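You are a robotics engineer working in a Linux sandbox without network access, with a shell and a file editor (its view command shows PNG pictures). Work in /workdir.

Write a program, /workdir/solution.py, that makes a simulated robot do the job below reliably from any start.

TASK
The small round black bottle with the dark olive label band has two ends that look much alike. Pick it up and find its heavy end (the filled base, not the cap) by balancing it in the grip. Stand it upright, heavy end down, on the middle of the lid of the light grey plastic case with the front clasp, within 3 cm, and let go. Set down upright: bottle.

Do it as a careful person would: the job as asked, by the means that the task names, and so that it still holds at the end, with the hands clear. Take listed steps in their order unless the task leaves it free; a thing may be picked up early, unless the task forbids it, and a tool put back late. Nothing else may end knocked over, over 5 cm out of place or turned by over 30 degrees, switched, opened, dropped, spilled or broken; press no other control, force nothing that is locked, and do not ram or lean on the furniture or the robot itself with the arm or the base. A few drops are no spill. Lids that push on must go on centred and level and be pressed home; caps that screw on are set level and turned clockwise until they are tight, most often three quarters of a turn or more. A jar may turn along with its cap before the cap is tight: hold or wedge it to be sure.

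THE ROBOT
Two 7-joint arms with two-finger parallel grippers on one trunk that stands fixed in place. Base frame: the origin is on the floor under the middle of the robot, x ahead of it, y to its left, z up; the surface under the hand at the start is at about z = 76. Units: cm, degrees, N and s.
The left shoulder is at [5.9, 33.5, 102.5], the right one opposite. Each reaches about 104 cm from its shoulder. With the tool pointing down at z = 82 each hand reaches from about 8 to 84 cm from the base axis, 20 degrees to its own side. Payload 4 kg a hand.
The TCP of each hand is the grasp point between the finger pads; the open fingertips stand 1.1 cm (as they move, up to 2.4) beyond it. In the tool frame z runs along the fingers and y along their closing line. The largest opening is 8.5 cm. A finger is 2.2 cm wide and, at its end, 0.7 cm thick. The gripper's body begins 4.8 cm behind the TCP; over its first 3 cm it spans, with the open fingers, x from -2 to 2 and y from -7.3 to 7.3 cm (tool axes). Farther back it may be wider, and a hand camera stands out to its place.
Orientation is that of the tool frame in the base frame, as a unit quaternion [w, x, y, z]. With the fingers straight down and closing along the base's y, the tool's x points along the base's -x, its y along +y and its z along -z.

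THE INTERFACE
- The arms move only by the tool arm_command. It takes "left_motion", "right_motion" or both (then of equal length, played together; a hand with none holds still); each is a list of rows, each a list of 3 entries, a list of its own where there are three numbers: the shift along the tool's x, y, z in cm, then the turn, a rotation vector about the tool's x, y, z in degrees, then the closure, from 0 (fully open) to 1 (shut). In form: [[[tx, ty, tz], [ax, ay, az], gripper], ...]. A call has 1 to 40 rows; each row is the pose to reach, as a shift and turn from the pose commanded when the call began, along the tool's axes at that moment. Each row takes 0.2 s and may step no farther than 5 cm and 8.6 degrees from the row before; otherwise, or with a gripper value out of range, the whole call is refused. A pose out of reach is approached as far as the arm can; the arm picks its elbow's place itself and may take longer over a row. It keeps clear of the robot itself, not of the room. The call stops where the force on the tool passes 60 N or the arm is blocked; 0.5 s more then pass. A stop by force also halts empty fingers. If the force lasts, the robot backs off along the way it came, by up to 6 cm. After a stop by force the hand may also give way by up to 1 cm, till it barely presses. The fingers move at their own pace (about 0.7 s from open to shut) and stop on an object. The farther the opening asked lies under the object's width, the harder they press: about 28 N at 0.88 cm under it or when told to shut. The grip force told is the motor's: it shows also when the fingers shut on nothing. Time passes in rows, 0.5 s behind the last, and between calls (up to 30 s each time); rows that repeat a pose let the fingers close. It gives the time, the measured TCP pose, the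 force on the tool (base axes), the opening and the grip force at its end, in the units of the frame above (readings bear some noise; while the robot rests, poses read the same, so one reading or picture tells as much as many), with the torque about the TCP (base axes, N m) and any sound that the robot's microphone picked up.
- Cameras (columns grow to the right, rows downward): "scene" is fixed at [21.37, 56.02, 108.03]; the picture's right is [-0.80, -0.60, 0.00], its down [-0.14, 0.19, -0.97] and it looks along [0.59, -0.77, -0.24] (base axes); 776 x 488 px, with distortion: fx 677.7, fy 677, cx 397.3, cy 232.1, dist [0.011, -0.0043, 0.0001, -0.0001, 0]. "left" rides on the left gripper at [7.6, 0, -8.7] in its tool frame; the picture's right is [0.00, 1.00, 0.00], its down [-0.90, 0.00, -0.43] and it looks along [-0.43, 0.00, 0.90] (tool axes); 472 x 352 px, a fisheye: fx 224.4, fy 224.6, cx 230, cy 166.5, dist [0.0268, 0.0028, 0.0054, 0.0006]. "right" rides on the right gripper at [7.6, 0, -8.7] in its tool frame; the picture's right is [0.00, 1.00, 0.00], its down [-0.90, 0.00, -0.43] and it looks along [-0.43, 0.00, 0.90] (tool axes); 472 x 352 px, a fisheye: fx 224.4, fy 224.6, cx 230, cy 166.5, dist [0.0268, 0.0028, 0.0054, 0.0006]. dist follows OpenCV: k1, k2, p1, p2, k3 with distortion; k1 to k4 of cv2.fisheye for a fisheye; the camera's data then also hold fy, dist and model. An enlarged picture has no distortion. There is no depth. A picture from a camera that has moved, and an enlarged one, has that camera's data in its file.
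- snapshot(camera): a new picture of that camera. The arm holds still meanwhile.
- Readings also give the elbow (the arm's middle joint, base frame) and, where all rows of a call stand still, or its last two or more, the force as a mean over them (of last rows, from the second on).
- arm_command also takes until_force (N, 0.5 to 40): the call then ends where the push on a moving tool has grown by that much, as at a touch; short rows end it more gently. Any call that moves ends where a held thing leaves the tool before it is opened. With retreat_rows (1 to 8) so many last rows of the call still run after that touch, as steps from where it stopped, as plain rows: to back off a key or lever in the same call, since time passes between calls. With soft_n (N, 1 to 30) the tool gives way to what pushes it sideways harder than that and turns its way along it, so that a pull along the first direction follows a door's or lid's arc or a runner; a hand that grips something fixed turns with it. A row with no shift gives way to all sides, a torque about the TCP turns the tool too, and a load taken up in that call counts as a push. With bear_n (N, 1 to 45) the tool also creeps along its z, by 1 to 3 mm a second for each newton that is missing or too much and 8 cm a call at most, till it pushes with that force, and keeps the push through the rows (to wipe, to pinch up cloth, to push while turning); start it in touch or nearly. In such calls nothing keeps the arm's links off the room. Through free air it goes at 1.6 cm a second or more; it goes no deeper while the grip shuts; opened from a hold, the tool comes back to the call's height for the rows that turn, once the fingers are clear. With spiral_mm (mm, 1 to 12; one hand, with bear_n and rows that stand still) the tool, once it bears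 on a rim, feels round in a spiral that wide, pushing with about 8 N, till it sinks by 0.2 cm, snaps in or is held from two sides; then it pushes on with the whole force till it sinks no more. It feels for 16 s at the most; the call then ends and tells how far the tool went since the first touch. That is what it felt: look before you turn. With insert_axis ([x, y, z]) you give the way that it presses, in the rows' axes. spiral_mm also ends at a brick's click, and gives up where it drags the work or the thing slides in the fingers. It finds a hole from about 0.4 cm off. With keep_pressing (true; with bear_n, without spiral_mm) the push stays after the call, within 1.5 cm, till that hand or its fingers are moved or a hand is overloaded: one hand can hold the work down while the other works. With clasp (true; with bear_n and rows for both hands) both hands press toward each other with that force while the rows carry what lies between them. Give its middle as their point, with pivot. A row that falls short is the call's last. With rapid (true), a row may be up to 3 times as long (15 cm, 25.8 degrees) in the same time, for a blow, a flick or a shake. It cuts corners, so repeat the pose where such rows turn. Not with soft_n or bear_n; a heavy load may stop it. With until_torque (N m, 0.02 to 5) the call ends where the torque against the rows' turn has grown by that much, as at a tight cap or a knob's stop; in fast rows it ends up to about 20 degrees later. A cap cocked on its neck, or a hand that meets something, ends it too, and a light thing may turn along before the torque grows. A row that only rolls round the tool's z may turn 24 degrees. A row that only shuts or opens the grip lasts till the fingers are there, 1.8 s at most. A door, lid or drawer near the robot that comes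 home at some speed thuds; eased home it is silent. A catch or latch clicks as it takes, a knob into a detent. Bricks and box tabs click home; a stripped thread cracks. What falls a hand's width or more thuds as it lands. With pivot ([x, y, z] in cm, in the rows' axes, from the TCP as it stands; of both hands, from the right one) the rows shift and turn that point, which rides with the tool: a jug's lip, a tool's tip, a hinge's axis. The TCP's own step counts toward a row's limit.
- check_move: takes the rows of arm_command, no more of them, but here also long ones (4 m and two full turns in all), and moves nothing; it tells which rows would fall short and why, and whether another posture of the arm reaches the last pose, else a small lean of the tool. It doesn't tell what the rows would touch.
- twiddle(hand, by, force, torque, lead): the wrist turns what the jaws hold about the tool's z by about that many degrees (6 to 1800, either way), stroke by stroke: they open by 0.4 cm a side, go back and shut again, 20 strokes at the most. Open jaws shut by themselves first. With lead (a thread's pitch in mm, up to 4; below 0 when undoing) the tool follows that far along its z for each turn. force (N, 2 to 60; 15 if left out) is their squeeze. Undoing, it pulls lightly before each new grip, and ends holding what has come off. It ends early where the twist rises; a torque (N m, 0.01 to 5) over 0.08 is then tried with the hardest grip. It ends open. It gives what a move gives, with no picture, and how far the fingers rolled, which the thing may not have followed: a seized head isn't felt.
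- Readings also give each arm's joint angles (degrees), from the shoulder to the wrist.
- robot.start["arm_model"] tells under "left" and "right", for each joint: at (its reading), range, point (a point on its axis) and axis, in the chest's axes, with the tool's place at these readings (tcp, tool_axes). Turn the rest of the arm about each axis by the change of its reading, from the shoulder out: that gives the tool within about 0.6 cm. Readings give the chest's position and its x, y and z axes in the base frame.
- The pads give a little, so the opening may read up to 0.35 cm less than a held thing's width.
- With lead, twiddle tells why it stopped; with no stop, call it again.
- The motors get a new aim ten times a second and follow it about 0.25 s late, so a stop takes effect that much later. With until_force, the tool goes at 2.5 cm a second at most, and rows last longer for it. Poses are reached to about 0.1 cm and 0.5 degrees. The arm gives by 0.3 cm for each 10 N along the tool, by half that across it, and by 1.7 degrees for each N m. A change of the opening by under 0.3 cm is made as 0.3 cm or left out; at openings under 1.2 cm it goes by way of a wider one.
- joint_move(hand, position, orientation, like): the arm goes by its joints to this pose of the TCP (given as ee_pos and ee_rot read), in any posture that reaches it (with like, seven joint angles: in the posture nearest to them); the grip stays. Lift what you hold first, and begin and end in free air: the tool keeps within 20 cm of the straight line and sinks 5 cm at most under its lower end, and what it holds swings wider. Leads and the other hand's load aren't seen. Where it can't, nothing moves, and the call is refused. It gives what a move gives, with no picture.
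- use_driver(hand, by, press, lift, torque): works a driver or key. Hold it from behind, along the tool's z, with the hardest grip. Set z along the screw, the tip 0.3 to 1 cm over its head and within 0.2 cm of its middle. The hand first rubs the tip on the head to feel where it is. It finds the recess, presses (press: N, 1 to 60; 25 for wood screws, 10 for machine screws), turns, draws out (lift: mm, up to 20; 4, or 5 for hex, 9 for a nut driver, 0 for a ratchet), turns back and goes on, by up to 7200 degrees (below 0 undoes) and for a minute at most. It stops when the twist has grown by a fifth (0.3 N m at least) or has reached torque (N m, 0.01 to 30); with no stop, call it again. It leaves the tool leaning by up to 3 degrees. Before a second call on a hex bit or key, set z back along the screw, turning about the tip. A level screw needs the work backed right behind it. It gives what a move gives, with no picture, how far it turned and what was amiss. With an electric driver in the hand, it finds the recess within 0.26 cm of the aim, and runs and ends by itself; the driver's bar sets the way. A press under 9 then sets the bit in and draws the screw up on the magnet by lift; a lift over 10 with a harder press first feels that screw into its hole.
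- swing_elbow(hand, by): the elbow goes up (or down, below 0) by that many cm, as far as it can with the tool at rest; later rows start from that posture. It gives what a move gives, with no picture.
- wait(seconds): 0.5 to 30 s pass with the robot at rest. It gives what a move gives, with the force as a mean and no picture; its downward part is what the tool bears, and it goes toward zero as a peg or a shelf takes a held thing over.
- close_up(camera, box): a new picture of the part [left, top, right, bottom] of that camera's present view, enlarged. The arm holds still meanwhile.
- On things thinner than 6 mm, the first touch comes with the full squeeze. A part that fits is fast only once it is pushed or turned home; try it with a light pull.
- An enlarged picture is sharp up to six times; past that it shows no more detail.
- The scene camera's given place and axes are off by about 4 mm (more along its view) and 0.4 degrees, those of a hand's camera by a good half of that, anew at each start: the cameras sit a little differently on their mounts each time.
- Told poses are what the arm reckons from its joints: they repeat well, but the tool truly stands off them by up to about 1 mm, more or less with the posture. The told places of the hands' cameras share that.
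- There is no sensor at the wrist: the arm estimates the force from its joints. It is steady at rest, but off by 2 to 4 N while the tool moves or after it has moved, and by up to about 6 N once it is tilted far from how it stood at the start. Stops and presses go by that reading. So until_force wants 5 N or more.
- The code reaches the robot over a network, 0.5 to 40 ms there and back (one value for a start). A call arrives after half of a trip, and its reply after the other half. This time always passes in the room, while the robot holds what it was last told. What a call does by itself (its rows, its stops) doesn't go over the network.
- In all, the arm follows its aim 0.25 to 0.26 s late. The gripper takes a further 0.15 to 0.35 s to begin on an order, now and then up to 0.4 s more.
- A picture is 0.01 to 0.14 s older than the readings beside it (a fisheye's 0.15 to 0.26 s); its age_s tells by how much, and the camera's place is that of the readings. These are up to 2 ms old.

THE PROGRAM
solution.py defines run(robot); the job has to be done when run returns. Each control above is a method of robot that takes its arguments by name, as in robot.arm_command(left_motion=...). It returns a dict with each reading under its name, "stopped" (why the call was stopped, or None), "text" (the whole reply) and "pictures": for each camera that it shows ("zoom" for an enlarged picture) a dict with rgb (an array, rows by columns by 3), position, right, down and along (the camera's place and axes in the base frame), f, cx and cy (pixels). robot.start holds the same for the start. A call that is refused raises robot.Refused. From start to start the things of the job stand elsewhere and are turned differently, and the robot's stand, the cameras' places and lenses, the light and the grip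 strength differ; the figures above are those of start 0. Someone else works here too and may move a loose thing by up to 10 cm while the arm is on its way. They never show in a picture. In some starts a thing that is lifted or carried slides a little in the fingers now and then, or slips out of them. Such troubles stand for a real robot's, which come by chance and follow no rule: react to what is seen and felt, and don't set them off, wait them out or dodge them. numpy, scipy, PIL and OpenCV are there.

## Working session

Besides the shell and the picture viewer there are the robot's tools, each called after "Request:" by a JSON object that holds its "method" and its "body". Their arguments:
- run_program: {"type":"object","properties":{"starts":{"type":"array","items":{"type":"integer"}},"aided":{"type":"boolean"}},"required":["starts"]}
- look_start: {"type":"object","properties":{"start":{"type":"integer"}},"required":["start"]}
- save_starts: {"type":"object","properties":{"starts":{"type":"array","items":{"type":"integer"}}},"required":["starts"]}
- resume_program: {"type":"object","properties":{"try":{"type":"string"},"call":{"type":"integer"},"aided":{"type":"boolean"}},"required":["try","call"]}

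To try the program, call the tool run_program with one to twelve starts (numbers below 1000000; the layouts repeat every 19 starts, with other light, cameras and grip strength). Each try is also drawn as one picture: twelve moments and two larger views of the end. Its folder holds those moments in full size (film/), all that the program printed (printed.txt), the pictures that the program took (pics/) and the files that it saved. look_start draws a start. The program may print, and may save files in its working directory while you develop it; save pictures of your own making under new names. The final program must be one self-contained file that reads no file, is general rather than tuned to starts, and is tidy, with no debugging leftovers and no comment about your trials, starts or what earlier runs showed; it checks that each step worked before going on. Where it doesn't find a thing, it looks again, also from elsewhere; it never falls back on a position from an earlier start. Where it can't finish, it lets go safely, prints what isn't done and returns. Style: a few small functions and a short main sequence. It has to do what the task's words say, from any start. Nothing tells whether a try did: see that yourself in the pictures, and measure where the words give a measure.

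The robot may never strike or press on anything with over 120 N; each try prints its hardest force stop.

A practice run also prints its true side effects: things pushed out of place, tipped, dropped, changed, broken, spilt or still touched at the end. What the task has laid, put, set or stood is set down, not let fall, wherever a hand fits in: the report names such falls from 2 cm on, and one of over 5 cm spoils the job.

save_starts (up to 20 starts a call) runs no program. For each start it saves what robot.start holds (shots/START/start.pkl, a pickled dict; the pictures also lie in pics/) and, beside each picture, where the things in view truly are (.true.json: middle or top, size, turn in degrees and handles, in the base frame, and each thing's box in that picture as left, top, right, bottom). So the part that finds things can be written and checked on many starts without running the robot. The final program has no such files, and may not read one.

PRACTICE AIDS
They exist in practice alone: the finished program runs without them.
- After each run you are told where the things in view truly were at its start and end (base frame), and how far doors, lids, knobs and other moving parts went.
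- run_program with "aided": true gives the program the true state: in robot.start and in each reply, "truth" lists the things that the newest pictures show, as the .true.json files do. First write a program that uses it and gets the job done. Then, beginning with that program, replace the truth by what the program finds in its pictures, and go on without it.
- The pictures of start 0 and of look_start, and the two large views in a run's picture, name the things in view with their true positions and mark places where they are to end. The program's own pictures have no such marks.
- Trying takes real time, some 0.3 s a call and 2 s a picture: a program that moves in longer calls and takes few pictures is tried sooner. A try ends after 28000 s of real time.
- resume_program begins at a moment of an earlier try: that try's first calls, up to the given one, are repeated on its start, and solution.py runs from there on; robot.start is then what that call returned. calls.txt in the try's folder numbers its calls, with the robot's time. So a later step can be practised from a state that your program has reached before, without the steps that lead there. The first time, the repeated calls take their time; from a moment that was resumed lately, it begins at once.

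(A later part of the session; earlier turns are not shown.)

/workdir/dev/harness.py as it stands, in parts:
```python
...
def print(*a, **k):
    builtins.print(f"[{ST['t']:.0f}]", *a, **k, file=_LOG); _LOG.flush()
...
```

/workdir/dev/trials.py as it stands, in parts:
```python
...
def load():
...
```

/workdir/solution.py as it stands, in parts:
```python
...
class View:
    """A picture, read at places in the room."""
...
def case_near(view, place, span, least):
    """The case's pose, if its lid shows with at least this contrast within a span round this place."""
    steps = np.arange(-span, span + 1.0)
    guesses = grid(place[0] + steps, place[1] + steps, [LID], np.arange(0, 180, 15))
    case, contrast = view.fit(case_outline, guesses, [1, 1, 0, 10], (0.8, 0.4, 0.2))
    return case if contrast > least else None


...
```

```bash
cd /workdir; cat solution.py
```

```text
"""Find the heavy end of the small black bottle by balancing it in the grip, then stand it on the grey case.

Lengths are in cm, angles in degrees, forces in N. An attitude of the hand is (heading, lean, roll): lean 0
points the fingers down, roll 180 puts the camera on top. A pose of the bottle is (x, y, z, azimuth, elevation)
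of its middle and axis; the rings on its side tell the axis from its reverse. A pose of the case is (x, y, z, yaw).
"""
import cv2
import numpy as np
from numpy.linalg import norm
from scipy.spatial.transform import Rotation
from scipy.special import expit

UP = np.array([0.0, 0.0, 1.0])
TABLE, LID = 76.0, 80.0
CASE_HALF = np.array([6.2, 4.7])
RADIUS, HALF_LENGTH = 1.67, 2.2
RINGS = np.array([-2.18, -0.6, 1.05, 2.15])     # the bottle's ends and the label's edges, along its axis

SHOULDER = np.array([5.9, -33.5])
SEAT = np.array([0.0, 0.0, 1.45])               # the bottle's middle in a firm grip (tool frame)
CORNER = np.array([-1.1, 0.0, 2.3])             # the pads' lowest corner in a light pinch (tool frame)
FOOTPRINT = np.array([[1.3, 4], [1.3, -4], [-2, 4], [-2, -4],           # the fingers, ahead of and beside the bottle
                      [-5, 7], [-5, -7], [-8, 0], [-12, 2], [-12, -2]])  # the gripper's body and camera
OPEN, HALF_OPEN, AJAR, SHUT = 0.0, 0.25, 0.55, 1.0
LEAN = 45
PINCH_LIFT = 1.2
BEARING = 0.9                                   # the part of a squeeze that only bears the bottle's weight
ROLL_HEIGHT, CARRY_HEIGHT = TABLE + 3.7, LID + HALF_LENGTH + 0.9        # of the bottle's middle
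CLEAR_HEIGHT = LID + 11
WORK_AREA = (70, 8), 22                         # its middle, and how far it spans to each side
LOOKOUTS = [(49, -4, 95), (40, -12, 97), (52, 12, 95), (52, -26, 95)]
LOOKING = (0, LEAN, 180)
LEFT_REST, WATCHING = (48, 38, 100), (-55, LEAN, -180)
POSTURES = {"right": [5, 48, -70, 117, 97, 80, -120],                   # joint angles well clear of their limits
            "left": [-32, 18, 8, 112, -53, 67, 125]}
ROUNDS = 30


class Trouble(Exception):
    """A step did not work out."""


def unit(vectors):
    return vectors / norm(vectors, axis=-1, keepdims=True)


def direction(azimuth, elevation=0.0):
    a, e = np.broadcast_arrays(np.radians(azimuth), np.radians(elevation))
    return np.stack([np.cos(e) * np.cos(a), np.cos(e) * np.sin(a), np.sin(e)], -1)


def wrap(angle, period=360):
    return (angle + period / 2) % period - period / 2


def grid(*ranges):
    return np.stack(np.meshgrid(*ranges), -1).reshape(-1, len(ranges))


def turn_of(attitude):
    heading, lean, roll = attitude
    return Rotation.from_euler("ZYZ", [heading, 180 - lean, roll], degrees=True)


def attitude_of(turn, near):
    heading, tilt, roll = turn.as_euler("ZYZ", degrees=True)
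    return near + wrap([heading, 180 - tilt, roll] - near)


# ---------------------------------------------------------------- the arm

class Hand:
    """One arm with its gripper and camera; place and turn are the pose last commanded."""

    def __init__(self, robot, side):
        self.robot, self.side, self.reply = robot, side, robot.start
        self.place, self.turn = self.measured()
        self.attitude, self.closure, self.camera_error = np.zeros(3), OPEN, np.zeros(3)

    def read(self, name):
        return np.array(self.reply[f"{self.side}_{name}"], float)

    def measured(self):
        return self.read("ee_pos"), Rotation.from_quat(np.roll(self.read("ee_rot"), -1))

    def holds(self):
        return self.closure > AJAR and self.read("width") > 2.5

    def command(self, rows, **limits):
        try:
            self.reply = self.robot.arm_command(**{f"{self.side}_motion": rows}, **limits)
        except self.robot.Refused as refusal:
            return f"refused: {refusal}"
        if self.reply["stopped"]:
            self.place, self.turn = self.measured()
        return self.reply["stopped"]

    def fingers(self, closure):
        self.closure = closure
        self.command([[[0, 0, 0], [0, 0, 0], closure]])

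    def squeeze(self):
        readings = [self.read("grip_force")]
        for _ in range(2):
            self.reply = self.robot.wait(seconds=0.5)
            readings.append(self.read("grip_force"))
        return np.mean(readings)

    def glide(self, place, attitude=None, step=3.0, **limits):
        """Go straight to a pose. Return why the arm stopped short, or None."""
        start, goal = np.r_[self.place, self.attitude], np.r_[place, self.attitude if attitude is None else attitude]
        change = abs(goal - start)
        count = int(max(norm(change[:3]) / step, change[3:].sum() / (7 if change[:5].any() else 21))) + 1
        path = np.linspace(start, goal, count + 1)[[*range(1, count + 1), -1]]
        for part in np.array_split(path, len(path) // 24 + 1):
            back = self.turn.inv()
            rows = [[back.apply(pose[:3] - self.place).tolist(),
                     (back * turn_of(pose[3:])).as_rotvec(degrees=True).tolist(), self.closure] for pose in part]
            if "every row is in reach" not in self.robot.check_move(**{f"{self.side}_motion": rows})["text"]:
                return "the pose is out of reach"
            stopped = self.command(rows, **limits)
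            if stopped:
                self.attitude = attitude_of(self.turn, near=part[:, 3:].mean(0))
                return stopped
            self.place, self.attitude, self.turn = part[-1, :3], part[-1, 3:], turn_of(part[-1, 3:])
        return None

    def move(self, place, attitude=None, step=3.0, **limits):
        stopped = self.glide(place, attitude, step, **limits)
        if stopped:
            raise Trouble(f"a move ended early ({stopped})")

    def travel(self, place, attitude):
        """Rise into free air and go to a pose there by the joints, which also restores the arm's posture."""
        self.glide(np.r_[self.place[:2], max(self.place[2], 97)])
        pose = {"position": list(place), "orientation": np.roll(turn_of(attitude).as_quat(), 1).tolist()}
        try:
            self.reply = self.robot.joint_move(hand=self.side, like=POSTURES[self.side], **pose)
        except self.robot.Refused:
            self.glide(place, attitude)
        else:
            (self.place, self.turn), self.attitude = self.measured(), np.array(attitude)

    def look(self):
        picture = self.robot.snapshot(camera=self.side)["pictures"][self.side]
        return View(picture, self.turn.apply(self.camera_error))

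    def look_at(self, place, radius=5.0):
        """An enlarged picture of what lies round a place."""
        view = self.look()
        size = np.array(view.log.shape[1::-1])
        half = np.clip(radius * view.data["f"] / norm(place - view.eye), 40, size.min() / 2)
        middle = np.clip(view.pixels(place), half, size - half)
        box = np.r_[middle - half, middle + half].astype(int).tolist()
        picture = self.robot.close_up(camera=self.side, box=box)["pictures"]["zoom"]
        return View(picture, self.turn.apply(self.camera_error))


# ---------------------------------------------------------------- seeing

class View:
    """A picture, read at places in the room."""

    def __init__(self, picture, camera_error):
        self.data = picture
        self.eye = np.array(picture["position"]) + camera_error
        self.axes = np.array([picture[name] for name in ("right", "down", "along")])
        self.log = np.log(picture["rgb"].astype(np.float32) + 8)

    def pixels(self, points):
        rays, data = (points - self.eye) @ self.axes.T, self.data
        if data.get("model") == "fisheye":
            off_axis = norm(rays[..., :2], axis=-1, keepdims=True) + 1e-9
            angle = np.arctan2(off_axis, rays[..., 2:])
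            scale = angle * np.polyval([*data["dist"][::-1], 1], angle ** 2) / off_axis
        else:
            scale = 1 / np.maximum(rays[..., 2:], 0.1)
        return rays[..., :2] * scale * [data["f"], data.get("fy", data["f"])] + [data["cx"], data["cy"]]

    def colours(self, points, blur):
        """Log colours at points (fewer than 32767 groups of them), blurred over so many cm."""
        sigma = blur * self.data["f"] / norm(points.reshape(-1, 3).mean(0) - self.eye)
        image = cv2.GaussianBlur(self.log, (0, 0), max(sigma, 0.6))
        pixels = self.pixels(points).astype(np.float32).reshape(len(points), -1, 2)
        colours = cv2.remap(image, pixels, None, cv2.INTER_LINEAR, borderMode=cv2.BORDER_REPLICATE)
        return colours.reshape(points.shape)

    def contrast(self, outline, poses, width):
        """For each pose, how clearly all edges of a thing's outline show: the geometric mean of their steps."""
        points, inward, tints = outline(poses, self.eye)
        sight = unit(points - self.eye)
        across = width * unit(inward - sight * (inward * sight).sum(-1, keepdims=True))
        steps = self.colours(points + across, 0.6 * width) - self.colours(points - across, 0.6 * width)
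        thirds = np.stack([part.mean(2) for part in np.split(steps, 3, axis=2)])
        strength = np.where(np.any(tints, -1), (thirds * tints).sum(-1), norm(thirds, axis=-1))
        return np.exp(np.log(np.tanh(np.maximum(strength, 0)) + 0.02).mean((0, 2)))

    def fit(self, outline, poses, freedom, widths):
        """The pose that shows best, and its contrast: a search that narrows round the best guesses."""
        random = np.random.default_rng(0)
        for spread, width in grid([1.0, 0.6, 0.3], widths):
            scores = self.contrast(outline, poses, width)
            best = poses[np.argsort(-scores)[:15]]
            guesses = np.repeat(best, 25, 0)
            poses = np.vstack([best, guesses + random.normal(size=guesses.shape) * freedom * width * spread])
        return best[0], scores.max()


# An outline gives, for each pose, points along a thing's edges, the ways inward from them, and for each edge
# the tint (red, green, blue) that grows that way; ANY stands for a step of any colour.
ANY = [0, 0, 0]


def bottle_outline(poses, eye):
    """Points on the bottle's ends, its label's edges and its flanks, and the ways into the bottle or label there."""
    middle, axis = poses[:, None, None, :3], direction(poses[:, 3], poses[:, 4])[:, None, None]
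    side = np.cross(axis, eye - middle)
    sine = np.minimum(RADIUS / norm(side, axis=-1, keepdims=True), 1)
    side = unit(side)
    front = np.cross(side, axis)
    rings, around = RINGS[:, None, None], np.radians(np.linspace(-58, 58, 12))[:, None]
    face_shows = (abs(rings) > 2) & (((eye - middle) * axis).sum(-1, keepdims=True) / rings > 1)
    arcs = rings * axis + RADIUS * (np.where(face_shows, -1, 1) * np.cos(around) * front + np.sin(around) * side)
    outward = sine * front + np.array([-1, 1])[:, None, None] * np.sqrt(1 - sine ** 2) * side
    flanks = np.linspace(-2, 2, 12)[:, None] * axis + RADIUS * outward
    inward = [np.broadcast_to(-np.sign(rings) * axis, arcs.shape), np.broadcast_to(-outward, flanks.shape)]
    tints = [ANY, [0, 5, -3], [-6, 6, 0], ANY, ANY, ANY]
    return middle + np.concatenate([arcs, flanks], 1), np.concatenate(inward, 1), tints


def case_outline(poses, eye):
    """Points on the four edges of the case's lid, which is lighter than all round it."""
    outward = direction(poses[:, 3, None, None] + 90.0 * np.arange(4)[:, None])
    walls = poses[:, None, None, :3] + np.tile(CASE_HALF, 2)[:, None, None] * outward
    facing = ((eye - walls) * outward).sum(-1, keepdims=True) > 0
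    along = np.tile(CASE_HALF[::-1], 2)[:, None, None] * np.linspace(-0.8, 0.8, 12)[:, None]
    points = walls + along * np.cross(UP, outward) - np.where(facing, 0.5, 0.3) * UP
    return points, -outward, [0, 0, 1]


def calibrate(hand):
    """Measure how far the camera is off its told place, by the light strips on the open fingers."""
    place, turn = hand.measured()
    inner, outer = hand.read("width") / 2 + np.array([0.21, 0.73])
    corners = np.array([[[1.1, sign * inner, -2.59], [1.1, sign * outer, -2.59], [1.1, sign * outer, 0.89],
                         [1.1, sign * inner, 0.89]] for sign in (-1, 1)]) @ turn.as_matrix().T
    runs = (np.roll(corners, -1, 1) - corners).reshape(8, 1, 3)
    points = place + corners.reshape(8, 1, 3) + np.linspace(0.12, 0.88, 9)[:, None] * runs
    across = unit(np.cross(runs, turn.apply([1, 0, 0])))

    def outline(shifts, eye):
        return points + (shifts - place)[:, None, None], across, ANY

    steps = np.linspace(-0.6, 0.6, 9)
    seen, _ = hand.look_at(place, 6.5).fit(outline, place + grid(steps, steps, steps), 1, (0.15, 0.08, 0.04))
    hand.camera_error = hand.camera_error + turn.inv().apply(place - seen)


def case_near(view, place, span, least):
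    """The case's pose, if its lid shows with at least this contrast within a span round this place."""
    steps = np.arange(-span, span + 1.0)
    guesses = grid(place[0] + steps, place[1] + steps, [LID], np.arange(0, 180, 15))
    case, contrast = view.fit(case_outline, guesses, [1, 1, 0, 10], (0.8, 0.4, 0.2))
    return case if contrast > least else None


def ground_under(places, case):
    offsets = (places[..., :2] - case[:2]) @ direction(case[3] + np.array([0, 90]))[:, :2].T
    return np.where((abs(offsets) < CASE_HALF).all(-1), LID, TABLE)


def cluttered(view, places):
    """Whether something other than the bare, reddish wood shows at these places, if they lie beyond the fingers."""
    around = grid(np.arange(55.0, 80), np.arange(-25.0, 15), [TABLE])
    here, usual = (view.colours(points, 0.4) @ [1, -1, 0] for points in (places, around))
    return (here < 0.5 * np.median(usual)) & (places[:, 0] > view.eye[0] + 7)


def dark_spots(view, case):
    """Places beyond the fingers where something dark, of the bottle's size, has a lighter surround."""
    places = grid(np.arange(view.eye[0] + 6, 85, 0.5), np.arange(-42, 36, 0.5), [RADIUS])
    places[:, 2] += ground_under(places, case)
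    sight = unit(places - view.eye)[:, None]
    side, circle = unit(np.cross(sight, UP)), direction(np.arange(0, 360, 30))
    surround = places[:, None] + 3.4 * (circle[:, :1] * side + circle[:, 1:2] * np.cross(sight, side))
    darkness = np.percentile(view.colours(surround, 0.4)[..., 0], 25, axis=1) - view.colours(places, 0.8)[:, 0]
    for _ in range(5):
        spot = places[darkness.argmax()]
        darkness[norm(places - spot, axis=1) < 3] = -np.inf
        yield spot


def bottle_near(hand, place, postures):
    """The pose in which the bottle shows best near a place, given (z, azimuths, elevation)s, and its contrast."""
    view, steps = hand.look_at(place), np.linspace(-2.4, 2.4, 17)
    fits = [view.fit(bottle_outline, grid(place[0] + steps, place[1] + steps, *posture),
                     [1, 1, 0, 25, 0], (0.25, 0.12, 0.06)) for posture in postures]
    return max(fits, key=lambda fit: fit[1])


def survey(hand):
    """The poses of bottle and case, and a view of them. The fainter the sighting, the more lookouts are tried."""
    case, sightings = None, []
    for lookout, least in zip(LOOKOUTS, (0.33, 0.3, 0.27, 0.24)):
        hand.travel(lookout, LOOKING)
        view = hand.look()
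        case = case_near(view, *WORK_AREA, 0.45) if case is None else case
        if case is None:
            continue
        for spot in dark_spots(view, case):
            ground = ground_under(spot, case)
            sightings.append(bottle_near(hand, spot, [(ground + RADIUS, np.arange(0, 360, 15), 0),
                                                      (ground + HALF_LENGTH, 0, 90), (ground + HALF_LENGTH, 0, -90)]))
        bottle, contrast = max(sightings, key=lambda fit: fit[1])
        if contrast > least:
            return bottle, case, view
    raise Trouble(f"the {'case' if case is None else 'bottle'} is not to be seen")


def look_again(hand, bottle):
    """The bottle's pose from close by; it has to be about where it was."""
    seen, contrast = bottle_near(hand, bottle[:3], [(bottle[2], bottle[3] + np.arange(-20, 21, 10), bottle[4])])
    if contrast < 0.3 or norm(seen[:3] - bottle[:3]) > 1.5:
        raise Trouble("the bottle is no longer where it was")
    return seen


def look_in_hand(hand, heavy):
    """Where the middle of the bottle, held upright, now sits in the fingers (tool frame)."""
    middle, heading = hand.place + hand.turn.apply(SEAT), hand.attitude[0]
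    out, down, tilt = grid(np.arange(-1.5, 2.6, 0.25), np.arange(-1, 3.1, 0.25), np.arange(-24, 25, 8)).T
    guesses = np.c_[middle + np.outer(out, direction(heading)) - np.outer(down, UP),
                    np.full(len(tilt), heading), tilt - 90 * heavy]
    bottle, contrast = hand.look_at(middle).fit(bottle_outline, guesses, [1, 1, 1, 0, 25], (0.2, 0.1))
    if contrast < 0.3:
        raise Trouble("the bottle is not upright in the fingers")
    return hand.turn.inv().apply(bottle[:3] - hand.place)


# ---------------------------------------------------------------- handling

def stands(bottle):
    return abs(bottle[4]) > 45


def ahead(place):
    """The heading straight away from the right shoulder, at which the arm has most play."""
    x, y = place[:2] - SHOULDER
    return np.degrees(np.arctan2(y, x))


def far_end(bottle, heading):
    """Which end of the bottle points along a heading: 1 or -1, or 0 if it stands or lies across."""
    return round(direction(*bottle[3:]) @ direction(heading))


def free_spot(spot, bottle, case):
    """The place for turning the bottle over: just short of where it first lay, and well away from the case."""
    away = (bottle[:2] - 4 * direction(ahead(bottle))[:2] if spot is None else spot) - case[:2]
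    return case[:2] + max(norm(away), 17) * unit(away)


def same_pose(bottle, other):
    return norm(bottle[:3] - other[:3]) < 1.5 and direction(*bottle[3:]) @ direction(*other[3:]) > 0.9


def choose_heading(bottle, view, heavy, spent):
    """The heading to grip from: a handy one that leaves room for the hand and is not yet spent on this pose."""
    def cost(heading):
        swerve = abs(heading - ahead(bottle))
        under_hand = np.r_[bottle[:2], TABLE] + FOOTPRINT @ direction(heading + np.array([0, 90]))
        in_the_way = cluttered(view, under_hand) & (bottle[2] < LID)
        repeats = sum(same_pose(bottle, pose) and abs(used - heading) < 15 for pose, used in spent)
        direct = far_end(bottle, heading) in ([heavy] if heavy else [1, -1])
        return (swerve + 3 * max(swerve - 90, 0) + 70 * in_the_way[:4].sum() + 25 * in_the_way[4:].sum()
                + 50 * repeats - 25 * direct)

    turns = np.arange(-60, 61, 20) if stands(bottle) else wrap(bottle[3] + np.arange(0, 360, 90) - ahead(bottle))
    return min(ahead(bottle) + turns, key=cost)


def facing(bottle, heading):
    """The attitude to grip with, squared up to a lying bottle."""
    return (heading, LEAN, 0) if stands(bottle) else (heading + wrap(bottle[3] - heading, 90), LEAN, 180)


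def seat_at(place, attitude, seat=SEAT):
    return place[:3] - turn_of(attitude).apply(seat)


def hover(hand, bottle, heading):
    """Come down over the bottle in stages, looking on the way. Return its pose."""
    hand.fingers(HALF_OPEN)
    for height, limits in ((CLEAR_HEIGHT - bottle[2], {}), (4.5, {"until_force": 12})):
        attitude = facing(bottle, heading)
        hand.move(seat_at(bottle, attitude) + height * UP, attitude, **limits)
        bottle = look_again(hand, bottle)
    return bottle


def carry(hand, place, attitude=None, seat=SEAT, step=3.0):
    attitude = hand.attitude if attitude is None else attitude
    hand.move(seat_at(place, attitude, seat), attitude, step)
    if not hand.holds():
        raise Trouble("the bottle is not in the fingers")


def pick_up(hand, bottle, heading, height):
    bottle = hover(hand, bottle, heading)
    attitude = facing(bottle, heading)
    hand.move(seat_at(bottle, attitude), attitude, step=0.5, until_force=12)
    hand.fingers(SHUT)
    carry(hand, np.r_[bottle[:2], height], step=1.0)


def turn_over(hand, bottle, heading, spot, attitude):
    """Take the bottle to the free spot and turn the hand there.

    Half a roll of the leaning hand brings a lying bottle's far end to the bottom, and the other way round.
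    """
    unrolled = (*attitude[:2], facing(bottle, heading)[2])
    if norm(bottle[:2] - spot) < 6:
        pick_up(hand, bottle, heading, ROLL_HEIGHT)
    else:
        height = CARRY_HEIGHT - (0 if stands(bottle) else HALF_LENGTH - RADIUS)
        pick_up(hand, bottle, heading, height)
        carry(hand, np.r_[spot[0], bottle[1], height])
        carry(hand, np.r_[spot, height], unrolled)
    carry(hand, np.r_[spot, ROLL_HEIGHT], unrolled)
    hand.move(hand.place, attitude)


def set_down(hand):
    """Lower what is held until it rests, then open and rise clear."""
    for _ in range(4):
        height = hand.place[2]
        if hand.holds():
            hand.glide(np.r_[hand.place[:2], TABLE + 2], step=0.12, until_force=6)
        if height - hand.place[2] < 0.2:
            break
    hand.fingers(HALF_OPEN)
    hand.glide(np.r_[hand.place[:2], max(hand.place[2], CLEAR_HEIGHT)], step=1.5)


def lay_out(hand, bottle, heading, heavy, spot):
    """Lay the bottle on the free spot, turned as far as the arm can toward having its heavy end away from it."""
    turn = 0 if stands(bottle) else np.clip(wrap(heading - bottle[3] - 180 * (heavy < 0)), -65, 65)
    turn_over(hand, bottle, heading, spot, (ahead(spot) + turn, LEAN, 180))
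    set_down(hand)


def stand_on_lid(hand, watcher, bottle, heading, heavy, spot, case):
    """Bring the bottle upright over the lid's edge, then over its middle, looking at both before each leg."""
    watcher.glide(np.r_[case[:2], LEFT_REST[2]] - 25 * direction(WATCHING[0]), WATCHING)
    attitude = ahead(case), LEAN, 0
    if stands(bottle):
        pick_up(hand, bottle, heading, CARRY_HEIGHT)
    else:
        turn_over(hand, bottle, heading, spot, attitude)
    for _ in range(4):
        case = case_near(watcher.look(), case, 11, 0.3)
        if case is None:
            break
        seat = look_in_hand(hand, heavy)
        here = np.r_[(hand.place + hand.turn.apply(seat))[:2], CARRY_HEIGHT]
        if abs(seat_at(here, hand.attitude, seat)[2] - hand.place[2]) > 0.3:
            carry(hand, here, seat=seat)
        way = np.r_[case[:2], CARRY_HEIGHT] - here
        if norm(way) < 6:
            carry(hand, here + way, attitude, seat)
            return set_down(hand)
        carry(hand, here + way - 4 * unit(way), attitude, seat)
    raise Trouble("the case is no longer where it was")


# ---------------------------------------------------------------- balancing

def judge(pinches):
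    """The heavy end (1 along the bottle's axis, -1 against it, 0 not yet sure) and the squeeze needed per cm.

    A pinched bottle tips where its centre of mass is too far from the pinch for the squeeze. Both the centre's
    place and the pads' friction are unknown, so all pairs of them are weighed against what each pinch did.
    """
    offsets = np.linspace(0.2, 0.6, 9)
    centre, need = grid(np.r_[-offsets, offsets], np.geomspace(0.9, 2.5, 20)).T
    belief = np.ones(len(centre))
    for lever, squeeze, tipped in pinches:
        tips = expit((abs(lever - centre) - (squeeze - BEARING) / need) / 0.18)
        belief *= 0.03 + 0.94 * (tips if tipped else 1 - tips)
    lead = np.average(np.sign(centre), weights=belief)
    return int(np.sign(lead)) * (abs(lead) > 0.9998), np.average(need, weights=belief)


def pinch_lightly(hand, bottle, side, need, habit):
    """Pinch with the pads' corners, so far to one side of the middle that an even bottle would be about to tip.

    Return the squeeze, or None if no light one was had. The habit keeps the closure and lever for the next time.
    """
    attitude = facing(bottle, hand.attitude[0])
    for _ in range(8):
        pivot = bottle[:3] + side * habit["lever"] * direction(bottle[3]) - 0.4 * UP
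        place = pivot - turn_of(attitude).apply(CORNER)
        if norm(place - hand.place) > 0.02:
            hand.move(place, attitude, step=0.5, until_force=12)
        hand.fingers(habit["closure"])
        squeeze = hand.squeeze()
        if 1.2 < squeeze < 4.8:
            lever, habit["lever"] = habit["lever"], np.clip((squeeze - BEARING) / need, 0.6, 1.8)
            if abs(lever - habit["lever"]) < 0.22:
                return squeeze
        else:
            habit["closure"] += 0.005 if squeeze <= 1.2 else -0.005
        hand.fingers(AJAR)
    return None


def lift_and_watch(hand, bottle, lever):
    """Lift the pinched bottle a little and put it back. Return how far its axis swung up and the pinch slid."""
    rest = hand.place
    hand.move(rest + PINCH_LIFT * UP, step=0.15)
    swing, slide, yaw = grid(np.arange(-30, 31, 1.5), np.arange(0, PINCH_LIFT + 0.05, 0.1), np.linspace(-5, 5, 5)).T
    pivots = bottle[:3] + lever * direction(bottle[3]) + np.outer(PINCH_LIFT - slide, UP)
    poses = np.c_[pivots - lever * direction(bottle[3] + yaw, swing), bottle[3] + yaw, swing]
    best = hand.look_at(bottle[:3] + PINCH_LIFT * UP).contrast(bottle_outline, poses, 0.08).argmax()
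    hand.move(rest, step=0.25)
    return swing[best], slide[best]


def balance(hand, bottle, heading, pinches):
    """Hang the bottle from light pinches on either side of its middle in turn, and note what each one did."""
    habits = {side: {"closure": 0.62, "lever": 1.2} for side in (-1, 1)}
    bottle = hover(hand, bottle, heading)
    for side in (-1, 1) * 6:
        heavy, need = judge(pinches)
        if heavy:
            break
        bottle = look_again(hand, bottle)
        squeeze = pinch_lightly(hand, bottle, side, need, habits[side])
        if squeeze:
            bottle = look_again(hand, bottle)
            lever = (hand.place + hand.turn.apply(CORNER) - bottle[:3]) @ direction(bottle[3])
            swing, slide = lift_and_watch(hand, bottle, lever)
            tipped = side * swing > 5
            if tipped or slide < 0.6:
                pinches.append((lever, squeeze, tipped))
                print(f"Pinched {lever:+.1f} cm from the middle with {squeeze:.1f} N: swung by {swing:+.0f} degrees.")
        hand.fingers(0.5)
    hand.fingers(HALF_OPEN)
    hand.move(hand.place + 4 * UP)


# ---------------------------------------------------------------- the job

def run(robot):
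    hand, watcher = Hand(robot, "right"), Hand(robot, "left")
    watcher.travel(LEFT_REST, WATCHING)
    hand.travel(LOOKOUTS[0], LOOKING)
    calibrate(hand)
    pinches, spent, spot = [], [], None         # spent: the (pose, heading)s already gripped from in vain or to turn
    for _ in range(ROUNDS):
        bottle = heading = None
        try:
            watcher.glide(LEFT_REST, WATCHING)
            bottle, case, view = survey(hand)
            spot = free_spot(spot, bottle, case)
            heavy, _ = judge(pinches)
            upright = heavy * bottle[4] < -45
            if upright and norm(bottle[:2] - case[:2]) < 2:
                print("Done: the bottle stands on its heavy end in the middle of the lid.")
                return
            heading = choose_heading(bottle, view, heavy, spent)
            if far_end(bottle, heading) and not heavy:
                balance(hand, bottle, heading, pinches)
            elif upright or far_end(bottle, heading) * heavy > 0:
                stand_on_lid(hand, watcher, bottle, heading, heavy, spot, case)
            else:
                lay_out(hand, bottle, heading, heavy, spot)
                spent.append((bottle, heading))
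        except (Trouble, robot.Refused) as trouble:
            print(f"Starting over: {trouble}.")
            if heading is not None:
                spent.append((bottle, heading))
            set_down(hand)
    undone = "the bottle" if judge(pinches)[0] else "the heavy end is not found, and the bottle"
    print(f"Not done: {undone} is not seen to stand upright in the middle of the lid.")
```

View /workdir/runs/038_start75/film.png

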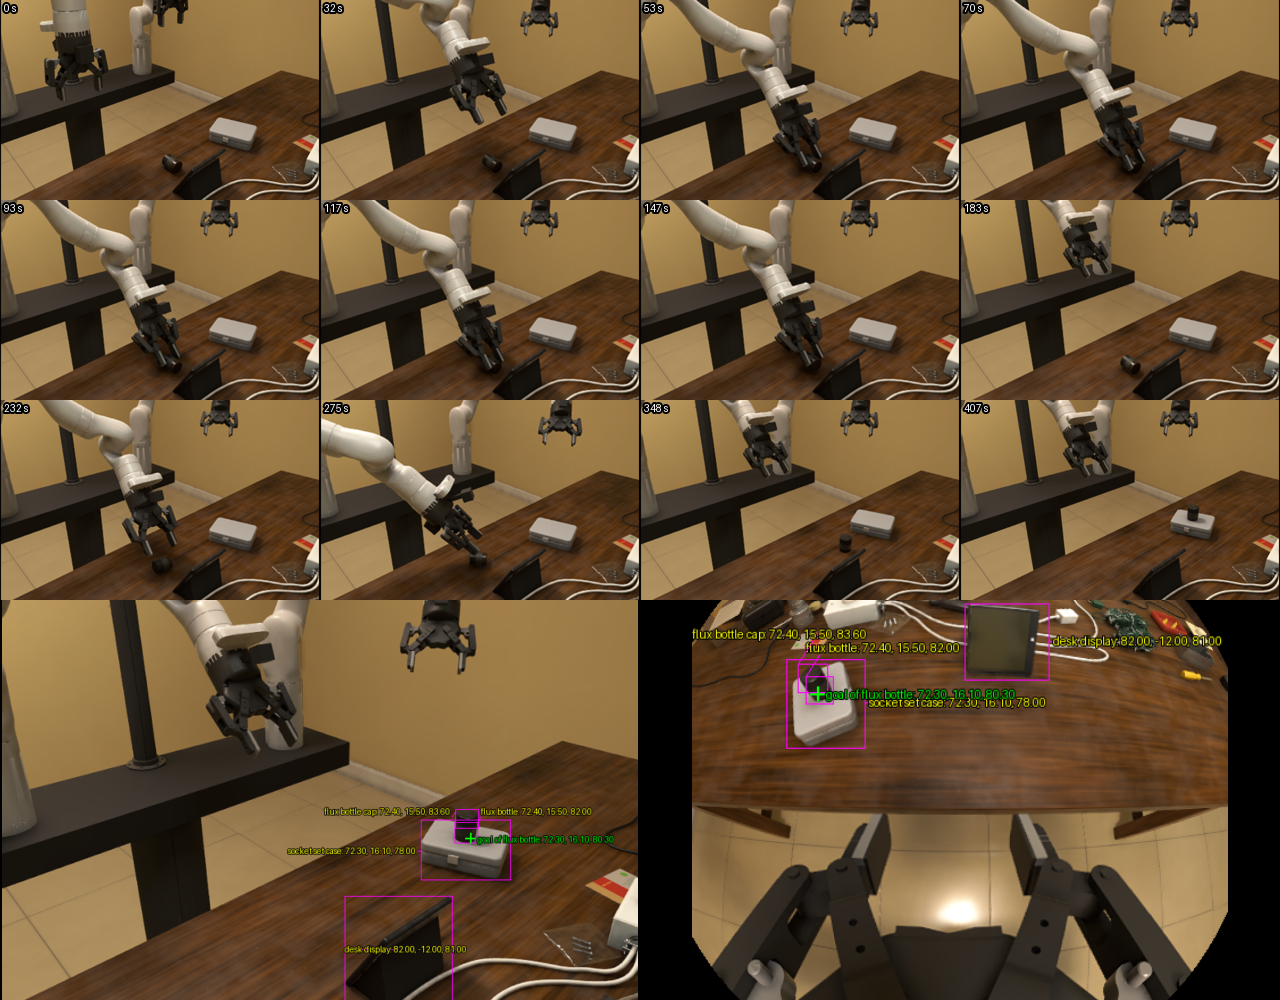

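```bash
cd /workdir; wc -l runs/038_start75/calls.txt; tail -150 runs/038_start75/calls.txt | cut -c1-220; ls runs/038_start75/pics | wc -l; ls runs/038_start75/film
```

```text
454 runs/038_start75/calls.txt
305 256.3 s check_move
306 257.6 s arm_command
307 260.7 s joint_move
308 260.7 s snapshot
309 261.5 s snapshot
310 261.6 s close_up
311 262.4 s snapshot
312 262.4 s close_up
313 263.1 s snapshot
314 263.1 s close_up
315 263.8 s snapshot
316 263.8 s close_up
317 264.7 s snapshot
318 264.7 s close_up
319 265.5 s check_move
320 267.2 s arm_command
321 267.9 s arm_command
322 267.9 s check_move
323 270.7 s arm_command
324 270.7 s snapshot
325 270.7 s close_up
326 270.9 s check_move
327 275.2 s arm_command
328 275.2 s snapshot
329 275.2 s close_up
330 275.4 s check_move
331 278.1 s arm_command
332 279.9 s arm_command
333 280.0 s check_move
334 281.3 s arm_command
335 281.3 s check_move
336 282.5 s arm_command
337 282.5 s check_move
338 285.3 s arm_command
339 285.3 s snapshot
340 285.6 s snapshot
341 285.7 s close_up
342 285.9 s check_move
343 287.0 s arm_command
344 287.0 s check_move
345 289.1 s arm_command
346 290.6 s arm_command
347 290.6 s check_move
348 292.4 s arm_command
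349 292.4 s check_move
350 294.1 s arm_command
351 294.1 s check_move
352 295.4 s arm_command
353 304.1 s joint_move
354 304.1 s snapshot
355 305.0 s snapshot
356 305.1 s close_up
357 305.9 s snapshot
358 305.9 s close_up
359 306.5 s snapshot
360 306.5 s close_up
361 307.2 s snapshot
362 307.2 s close_up
363 307.9 s snapshot
364 307.9 s close_up
365 308.9 s check_move
366 310.4 s arm_command
367 311.1 s arm_command
368 311.1 s check_move
369 314.8 s arm_command
370 314.8 s check_move
371 318.3 s arm_command
372 318.3 s snapshot
373 318.4 s close_up
374 318.6 s check_move
375 322.6 s arm_command
376 322.6 s snapshot
377 322.6 s close_up
378 322.9 s check_move
379 325.6 s arm_command
380 326.9 s arm_command
381 326.9 s check_move
382 328.4 s arm_command
383 329.9 s arm_command
384 329.9 s check_move
385 331.6 s arm_command
386 331.7 s check_move
387 333.2 s arm_command
388 333.2 s check_move
389 334.5 s arm_command
390 347.6 s joint_move
391 347.6 s snapshot
392 348.3 s snapshot
393 348.3 s close_up
394 349.0 s snapshot
395 349.0 s close_up
396 349.8 s snapshot
397 349.8 s close_up
398 350.5 s snapshot
399 350.5 s close_up
400 351.1 s snapshot
401 351.1 s close_up
402 352.0 s check_move
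403 353.5 s arm_command
404 354.2 s arm_command
405 354.2 s check_move
406 358.1 s arm_command
407 358.2 s check_move
408 362.1 s arm_command
409 362.1 s snapshot
410 362.1 s close_up
411 362.3 s check_move
412 366.3 s arm_command
413 366.3 s snapshot
414 366.3 s close_up
415 366.6 s check_move
416 369.3 s arm_command
417 371.1 s arm_command
418 371.1 s check_move
419 372.9 s arm_command
420 372.9 s snapshot
421 373.2 s snapshot
422 373.2 s close_up
423 373.4 s check_move
424 374.5 s arm_command
425 374.5 s check_move
426 376.0 s arm_command
427 376.1 s snapshot
428 376.4 s snapshot
429 376.4 s close_up
430 376.6 s check_move
431 377.7 s arm_command
432 377.7 s check_move
433 380.8 s arm_command
434 380.8 s check_move
435 382.6 s arm_command
436 384.2 s arm_command
437 384.2 s check_move
438 385.7 s arm_command
439 385.7 s check_move
440 387.2 s arm_command
441 387.2 s check_move
442 388.5 s arm_command
443 402.2 s joint_move
444 402.2 s snapshot
445 403.3 s snapshot
446 403.4 s close_up
447 404.3 s snapshot
448 404.3 s close_up
449 405.0 s snapshot
450 405.1 s close_up
451 405.8 s snapshot
452 405.8 s close_up
453 406.6 s snapshot
454 406.6 s close_up
314
00_0s.png
01_32s.png
02_53s.png
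03_70s.png
04_93s.png
05_117s.png
06_147s.png
07_183s.png
08_232s.png
09_275s.png
10_348s.png
11_407s.png
```

```bash
cd /workdir/runs/038_start75; ls pics | grep png | tail -75 | tr '\n' ' '; echo; cat pics/$(ls pics | grep json | tail -1)
```

```text
300_right.png 301_zoom.png 302_right.png 303_zoom.png 304_right.png 305_zoom.png 309_right.png 310_zoom.png 314_right.png 315_zoom.png 341_right.png 342_right.png 343_zoom.png 344_right.png 345_zoom.png 346_right.png 347_zoom.png 348_right.png 349_zoom.png 350_right.png 351_zoom.png 357_right.png 358_zoom.png 362_right.png 363_zoom.png 373_left.png 374_right.png 375_zoom.png 389_right.png 390_right.png 391_zoom.png 392_right.png 393_zoom.png 394_right.png 396_zoom.png 397_right.png 398_zoom.png 399_right.png 400_zoom.png 408_right.png 409_zoom.png 412_right.png 413_zoom.png 429_right.png 430_right.png 431_zoom.png 432_right.png 433_zoom.png 434_right.png 435_zoom.png 436_right.png 437_zoom.png 438_right.png 439_zoom.png 447_right.png 448_zoom.png 452_right.png 453_zoom.png 459_left.png 460_right.png 461_zoom.png 466_left.png 467_right.png 468_zoom.png 484_right.png 485_right.png 486_zoom.png 487_right.png 488_zoom.png 489_right.png 490_zoom.png 491_right.png 492_zoom.png 493_right.png 495_zoom.png 
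{"position": [48.23, -3.93, 106.64], "right": [0.0021, -1.0, 0.0058], "down": [-0.9434, -0.0039, -0.3315], "along": [0.3315, -0.0048, -0.9434], "f": 728.6, "cx": 772.5, "cy": 688.7, "age_s": 0.188}
```

```bash
cd /workdir/runs/038_start75; python3 -c "
from PIL import Image, ImageDraw
names=['341_right','357_right','362_right','373_left','374_right','389_right','408_right','412_right','429_right']
W,H=472,352
im=Image.new('RGB',(W*3,H*3))
for i,n in enumerate(names):
    p=Image.open('pics/'+n+'.png').convert('RGB').resize((W,H)); ImageDraw.Draw(p).text((5,5),n,fill=(255,255,0)); im.paste(p,((i%3)*W,(i//3)*H))
im.save('/workdir/dev/m75.png')
"
```

```text
(no output)
```

View /workdir/dev/m75.png

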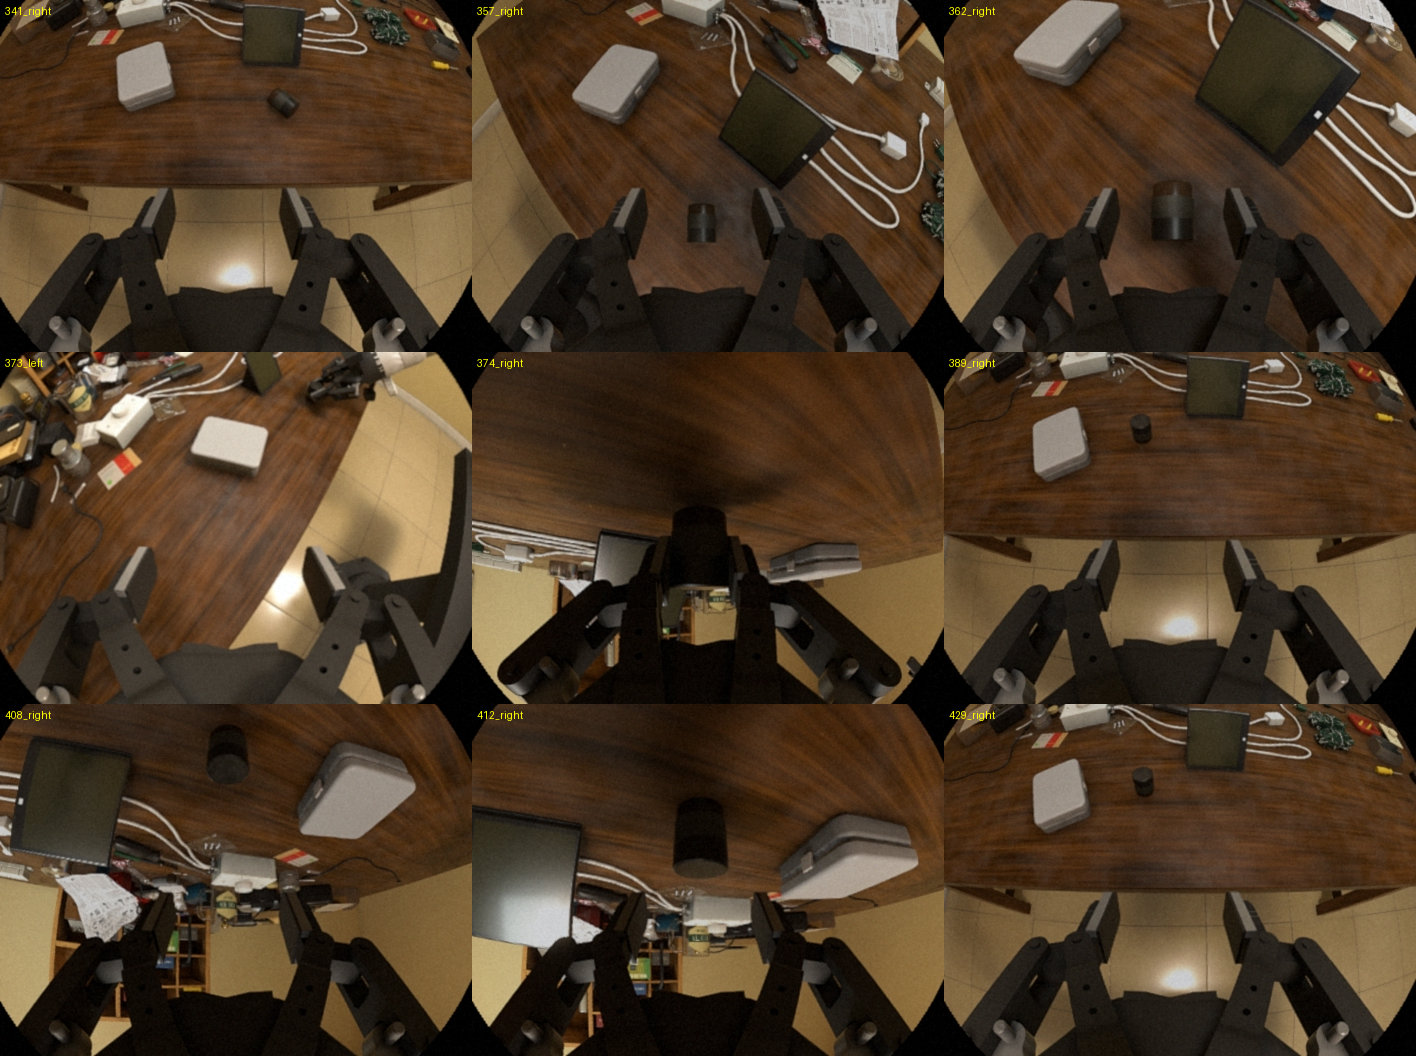

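```bash
cd /workdir; cat > dev/when.py <<'E'
import sys, json, numpy as np
sys.path.insert(0,'/workdir')
from PIL import Image
import solution as S
for n in ['341_right','357_right','362_right','373_left','389_right','429_right']:
    d=json.load(open(f'runs/038_start75/pics/{n}.json')); d['rgb']=np.array(Image.open(f'runs/038_start75/pics/{n}.png').convert('RGB'))
    v=S.View(d,np.zeros(3)); c=S.case_near(v,(74,13),11,0.2)
    print(n, d['position'], None if c is None else np.round(c,1))
for n in ['374_right']:
    d=json.load(open(f'runs/038_start75/pics/{n}.json')); print(n,d['position'])
E
python3 dev/when.py; rm -rf __pycache__; cat runs/038_start70/printed.txt
```

```text
341_right [48.24, -4.06, 106.6] [76.1 11.4 80.  18.7]
357_right [67.68, -14.05, 103.55] [75.8 11.6 80.  19. ]
362_right [67.65, -14.16, 94.75] [75.8 11.6 80.  17.2]
373_left [61.16, 32.44, 111.59] [76.1 10.7 80.  19. ]
389_right [48.22, -3.99, 106.57] [72.8 16.3 80.  21.4]
429_right [48.2, -3.99, 106.58] [72.8 16.2 80.  21.4]
374_right [58.42, -19.52, 81.59]
Pinched -1.2 cm from the middle with 2.5 N: swung by -21 degrees.
Pinched +0.6 cm from the middle with 2.2 N: swung by -2 degrees.
Pinched -0.9 cm from the middle with 2.4 N: swung by -8 degrees.
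Pinched +0.7 cm from the middle with 1.8 N: swung by +2 degrees.
Pinched -1.1 cm from the middle with 2.6 N: swung by -2 degrees.
Pinched +0.6 cm from the middle with 1.8 N: swung by +3 degrees.
Pinched -0.6 cm from the middle with 1.7 N: swung by -26 degrees.
Pinched +0.6 cm from the middle with 1.5 N: swung by +0 degrees.
Pinched -0.6 cm from the middle with 1.9 N: swung by -27 degrees.
Starting over: a move ended early (stopped in row 8 (right hand): the held thing left the tool; the commanded pose is now the measured one).
Starting over: a move ended early (stopped in row 5 (right hand): the held thing left the tool; the commanded pose is now the measured one).
Starting over: a move ended early (stopped in row 10 (right hand): the held thing left the tool; the commanded pose is now the measured one).
Done: the bottle stands on its heavy end in the middle of the lid.
```

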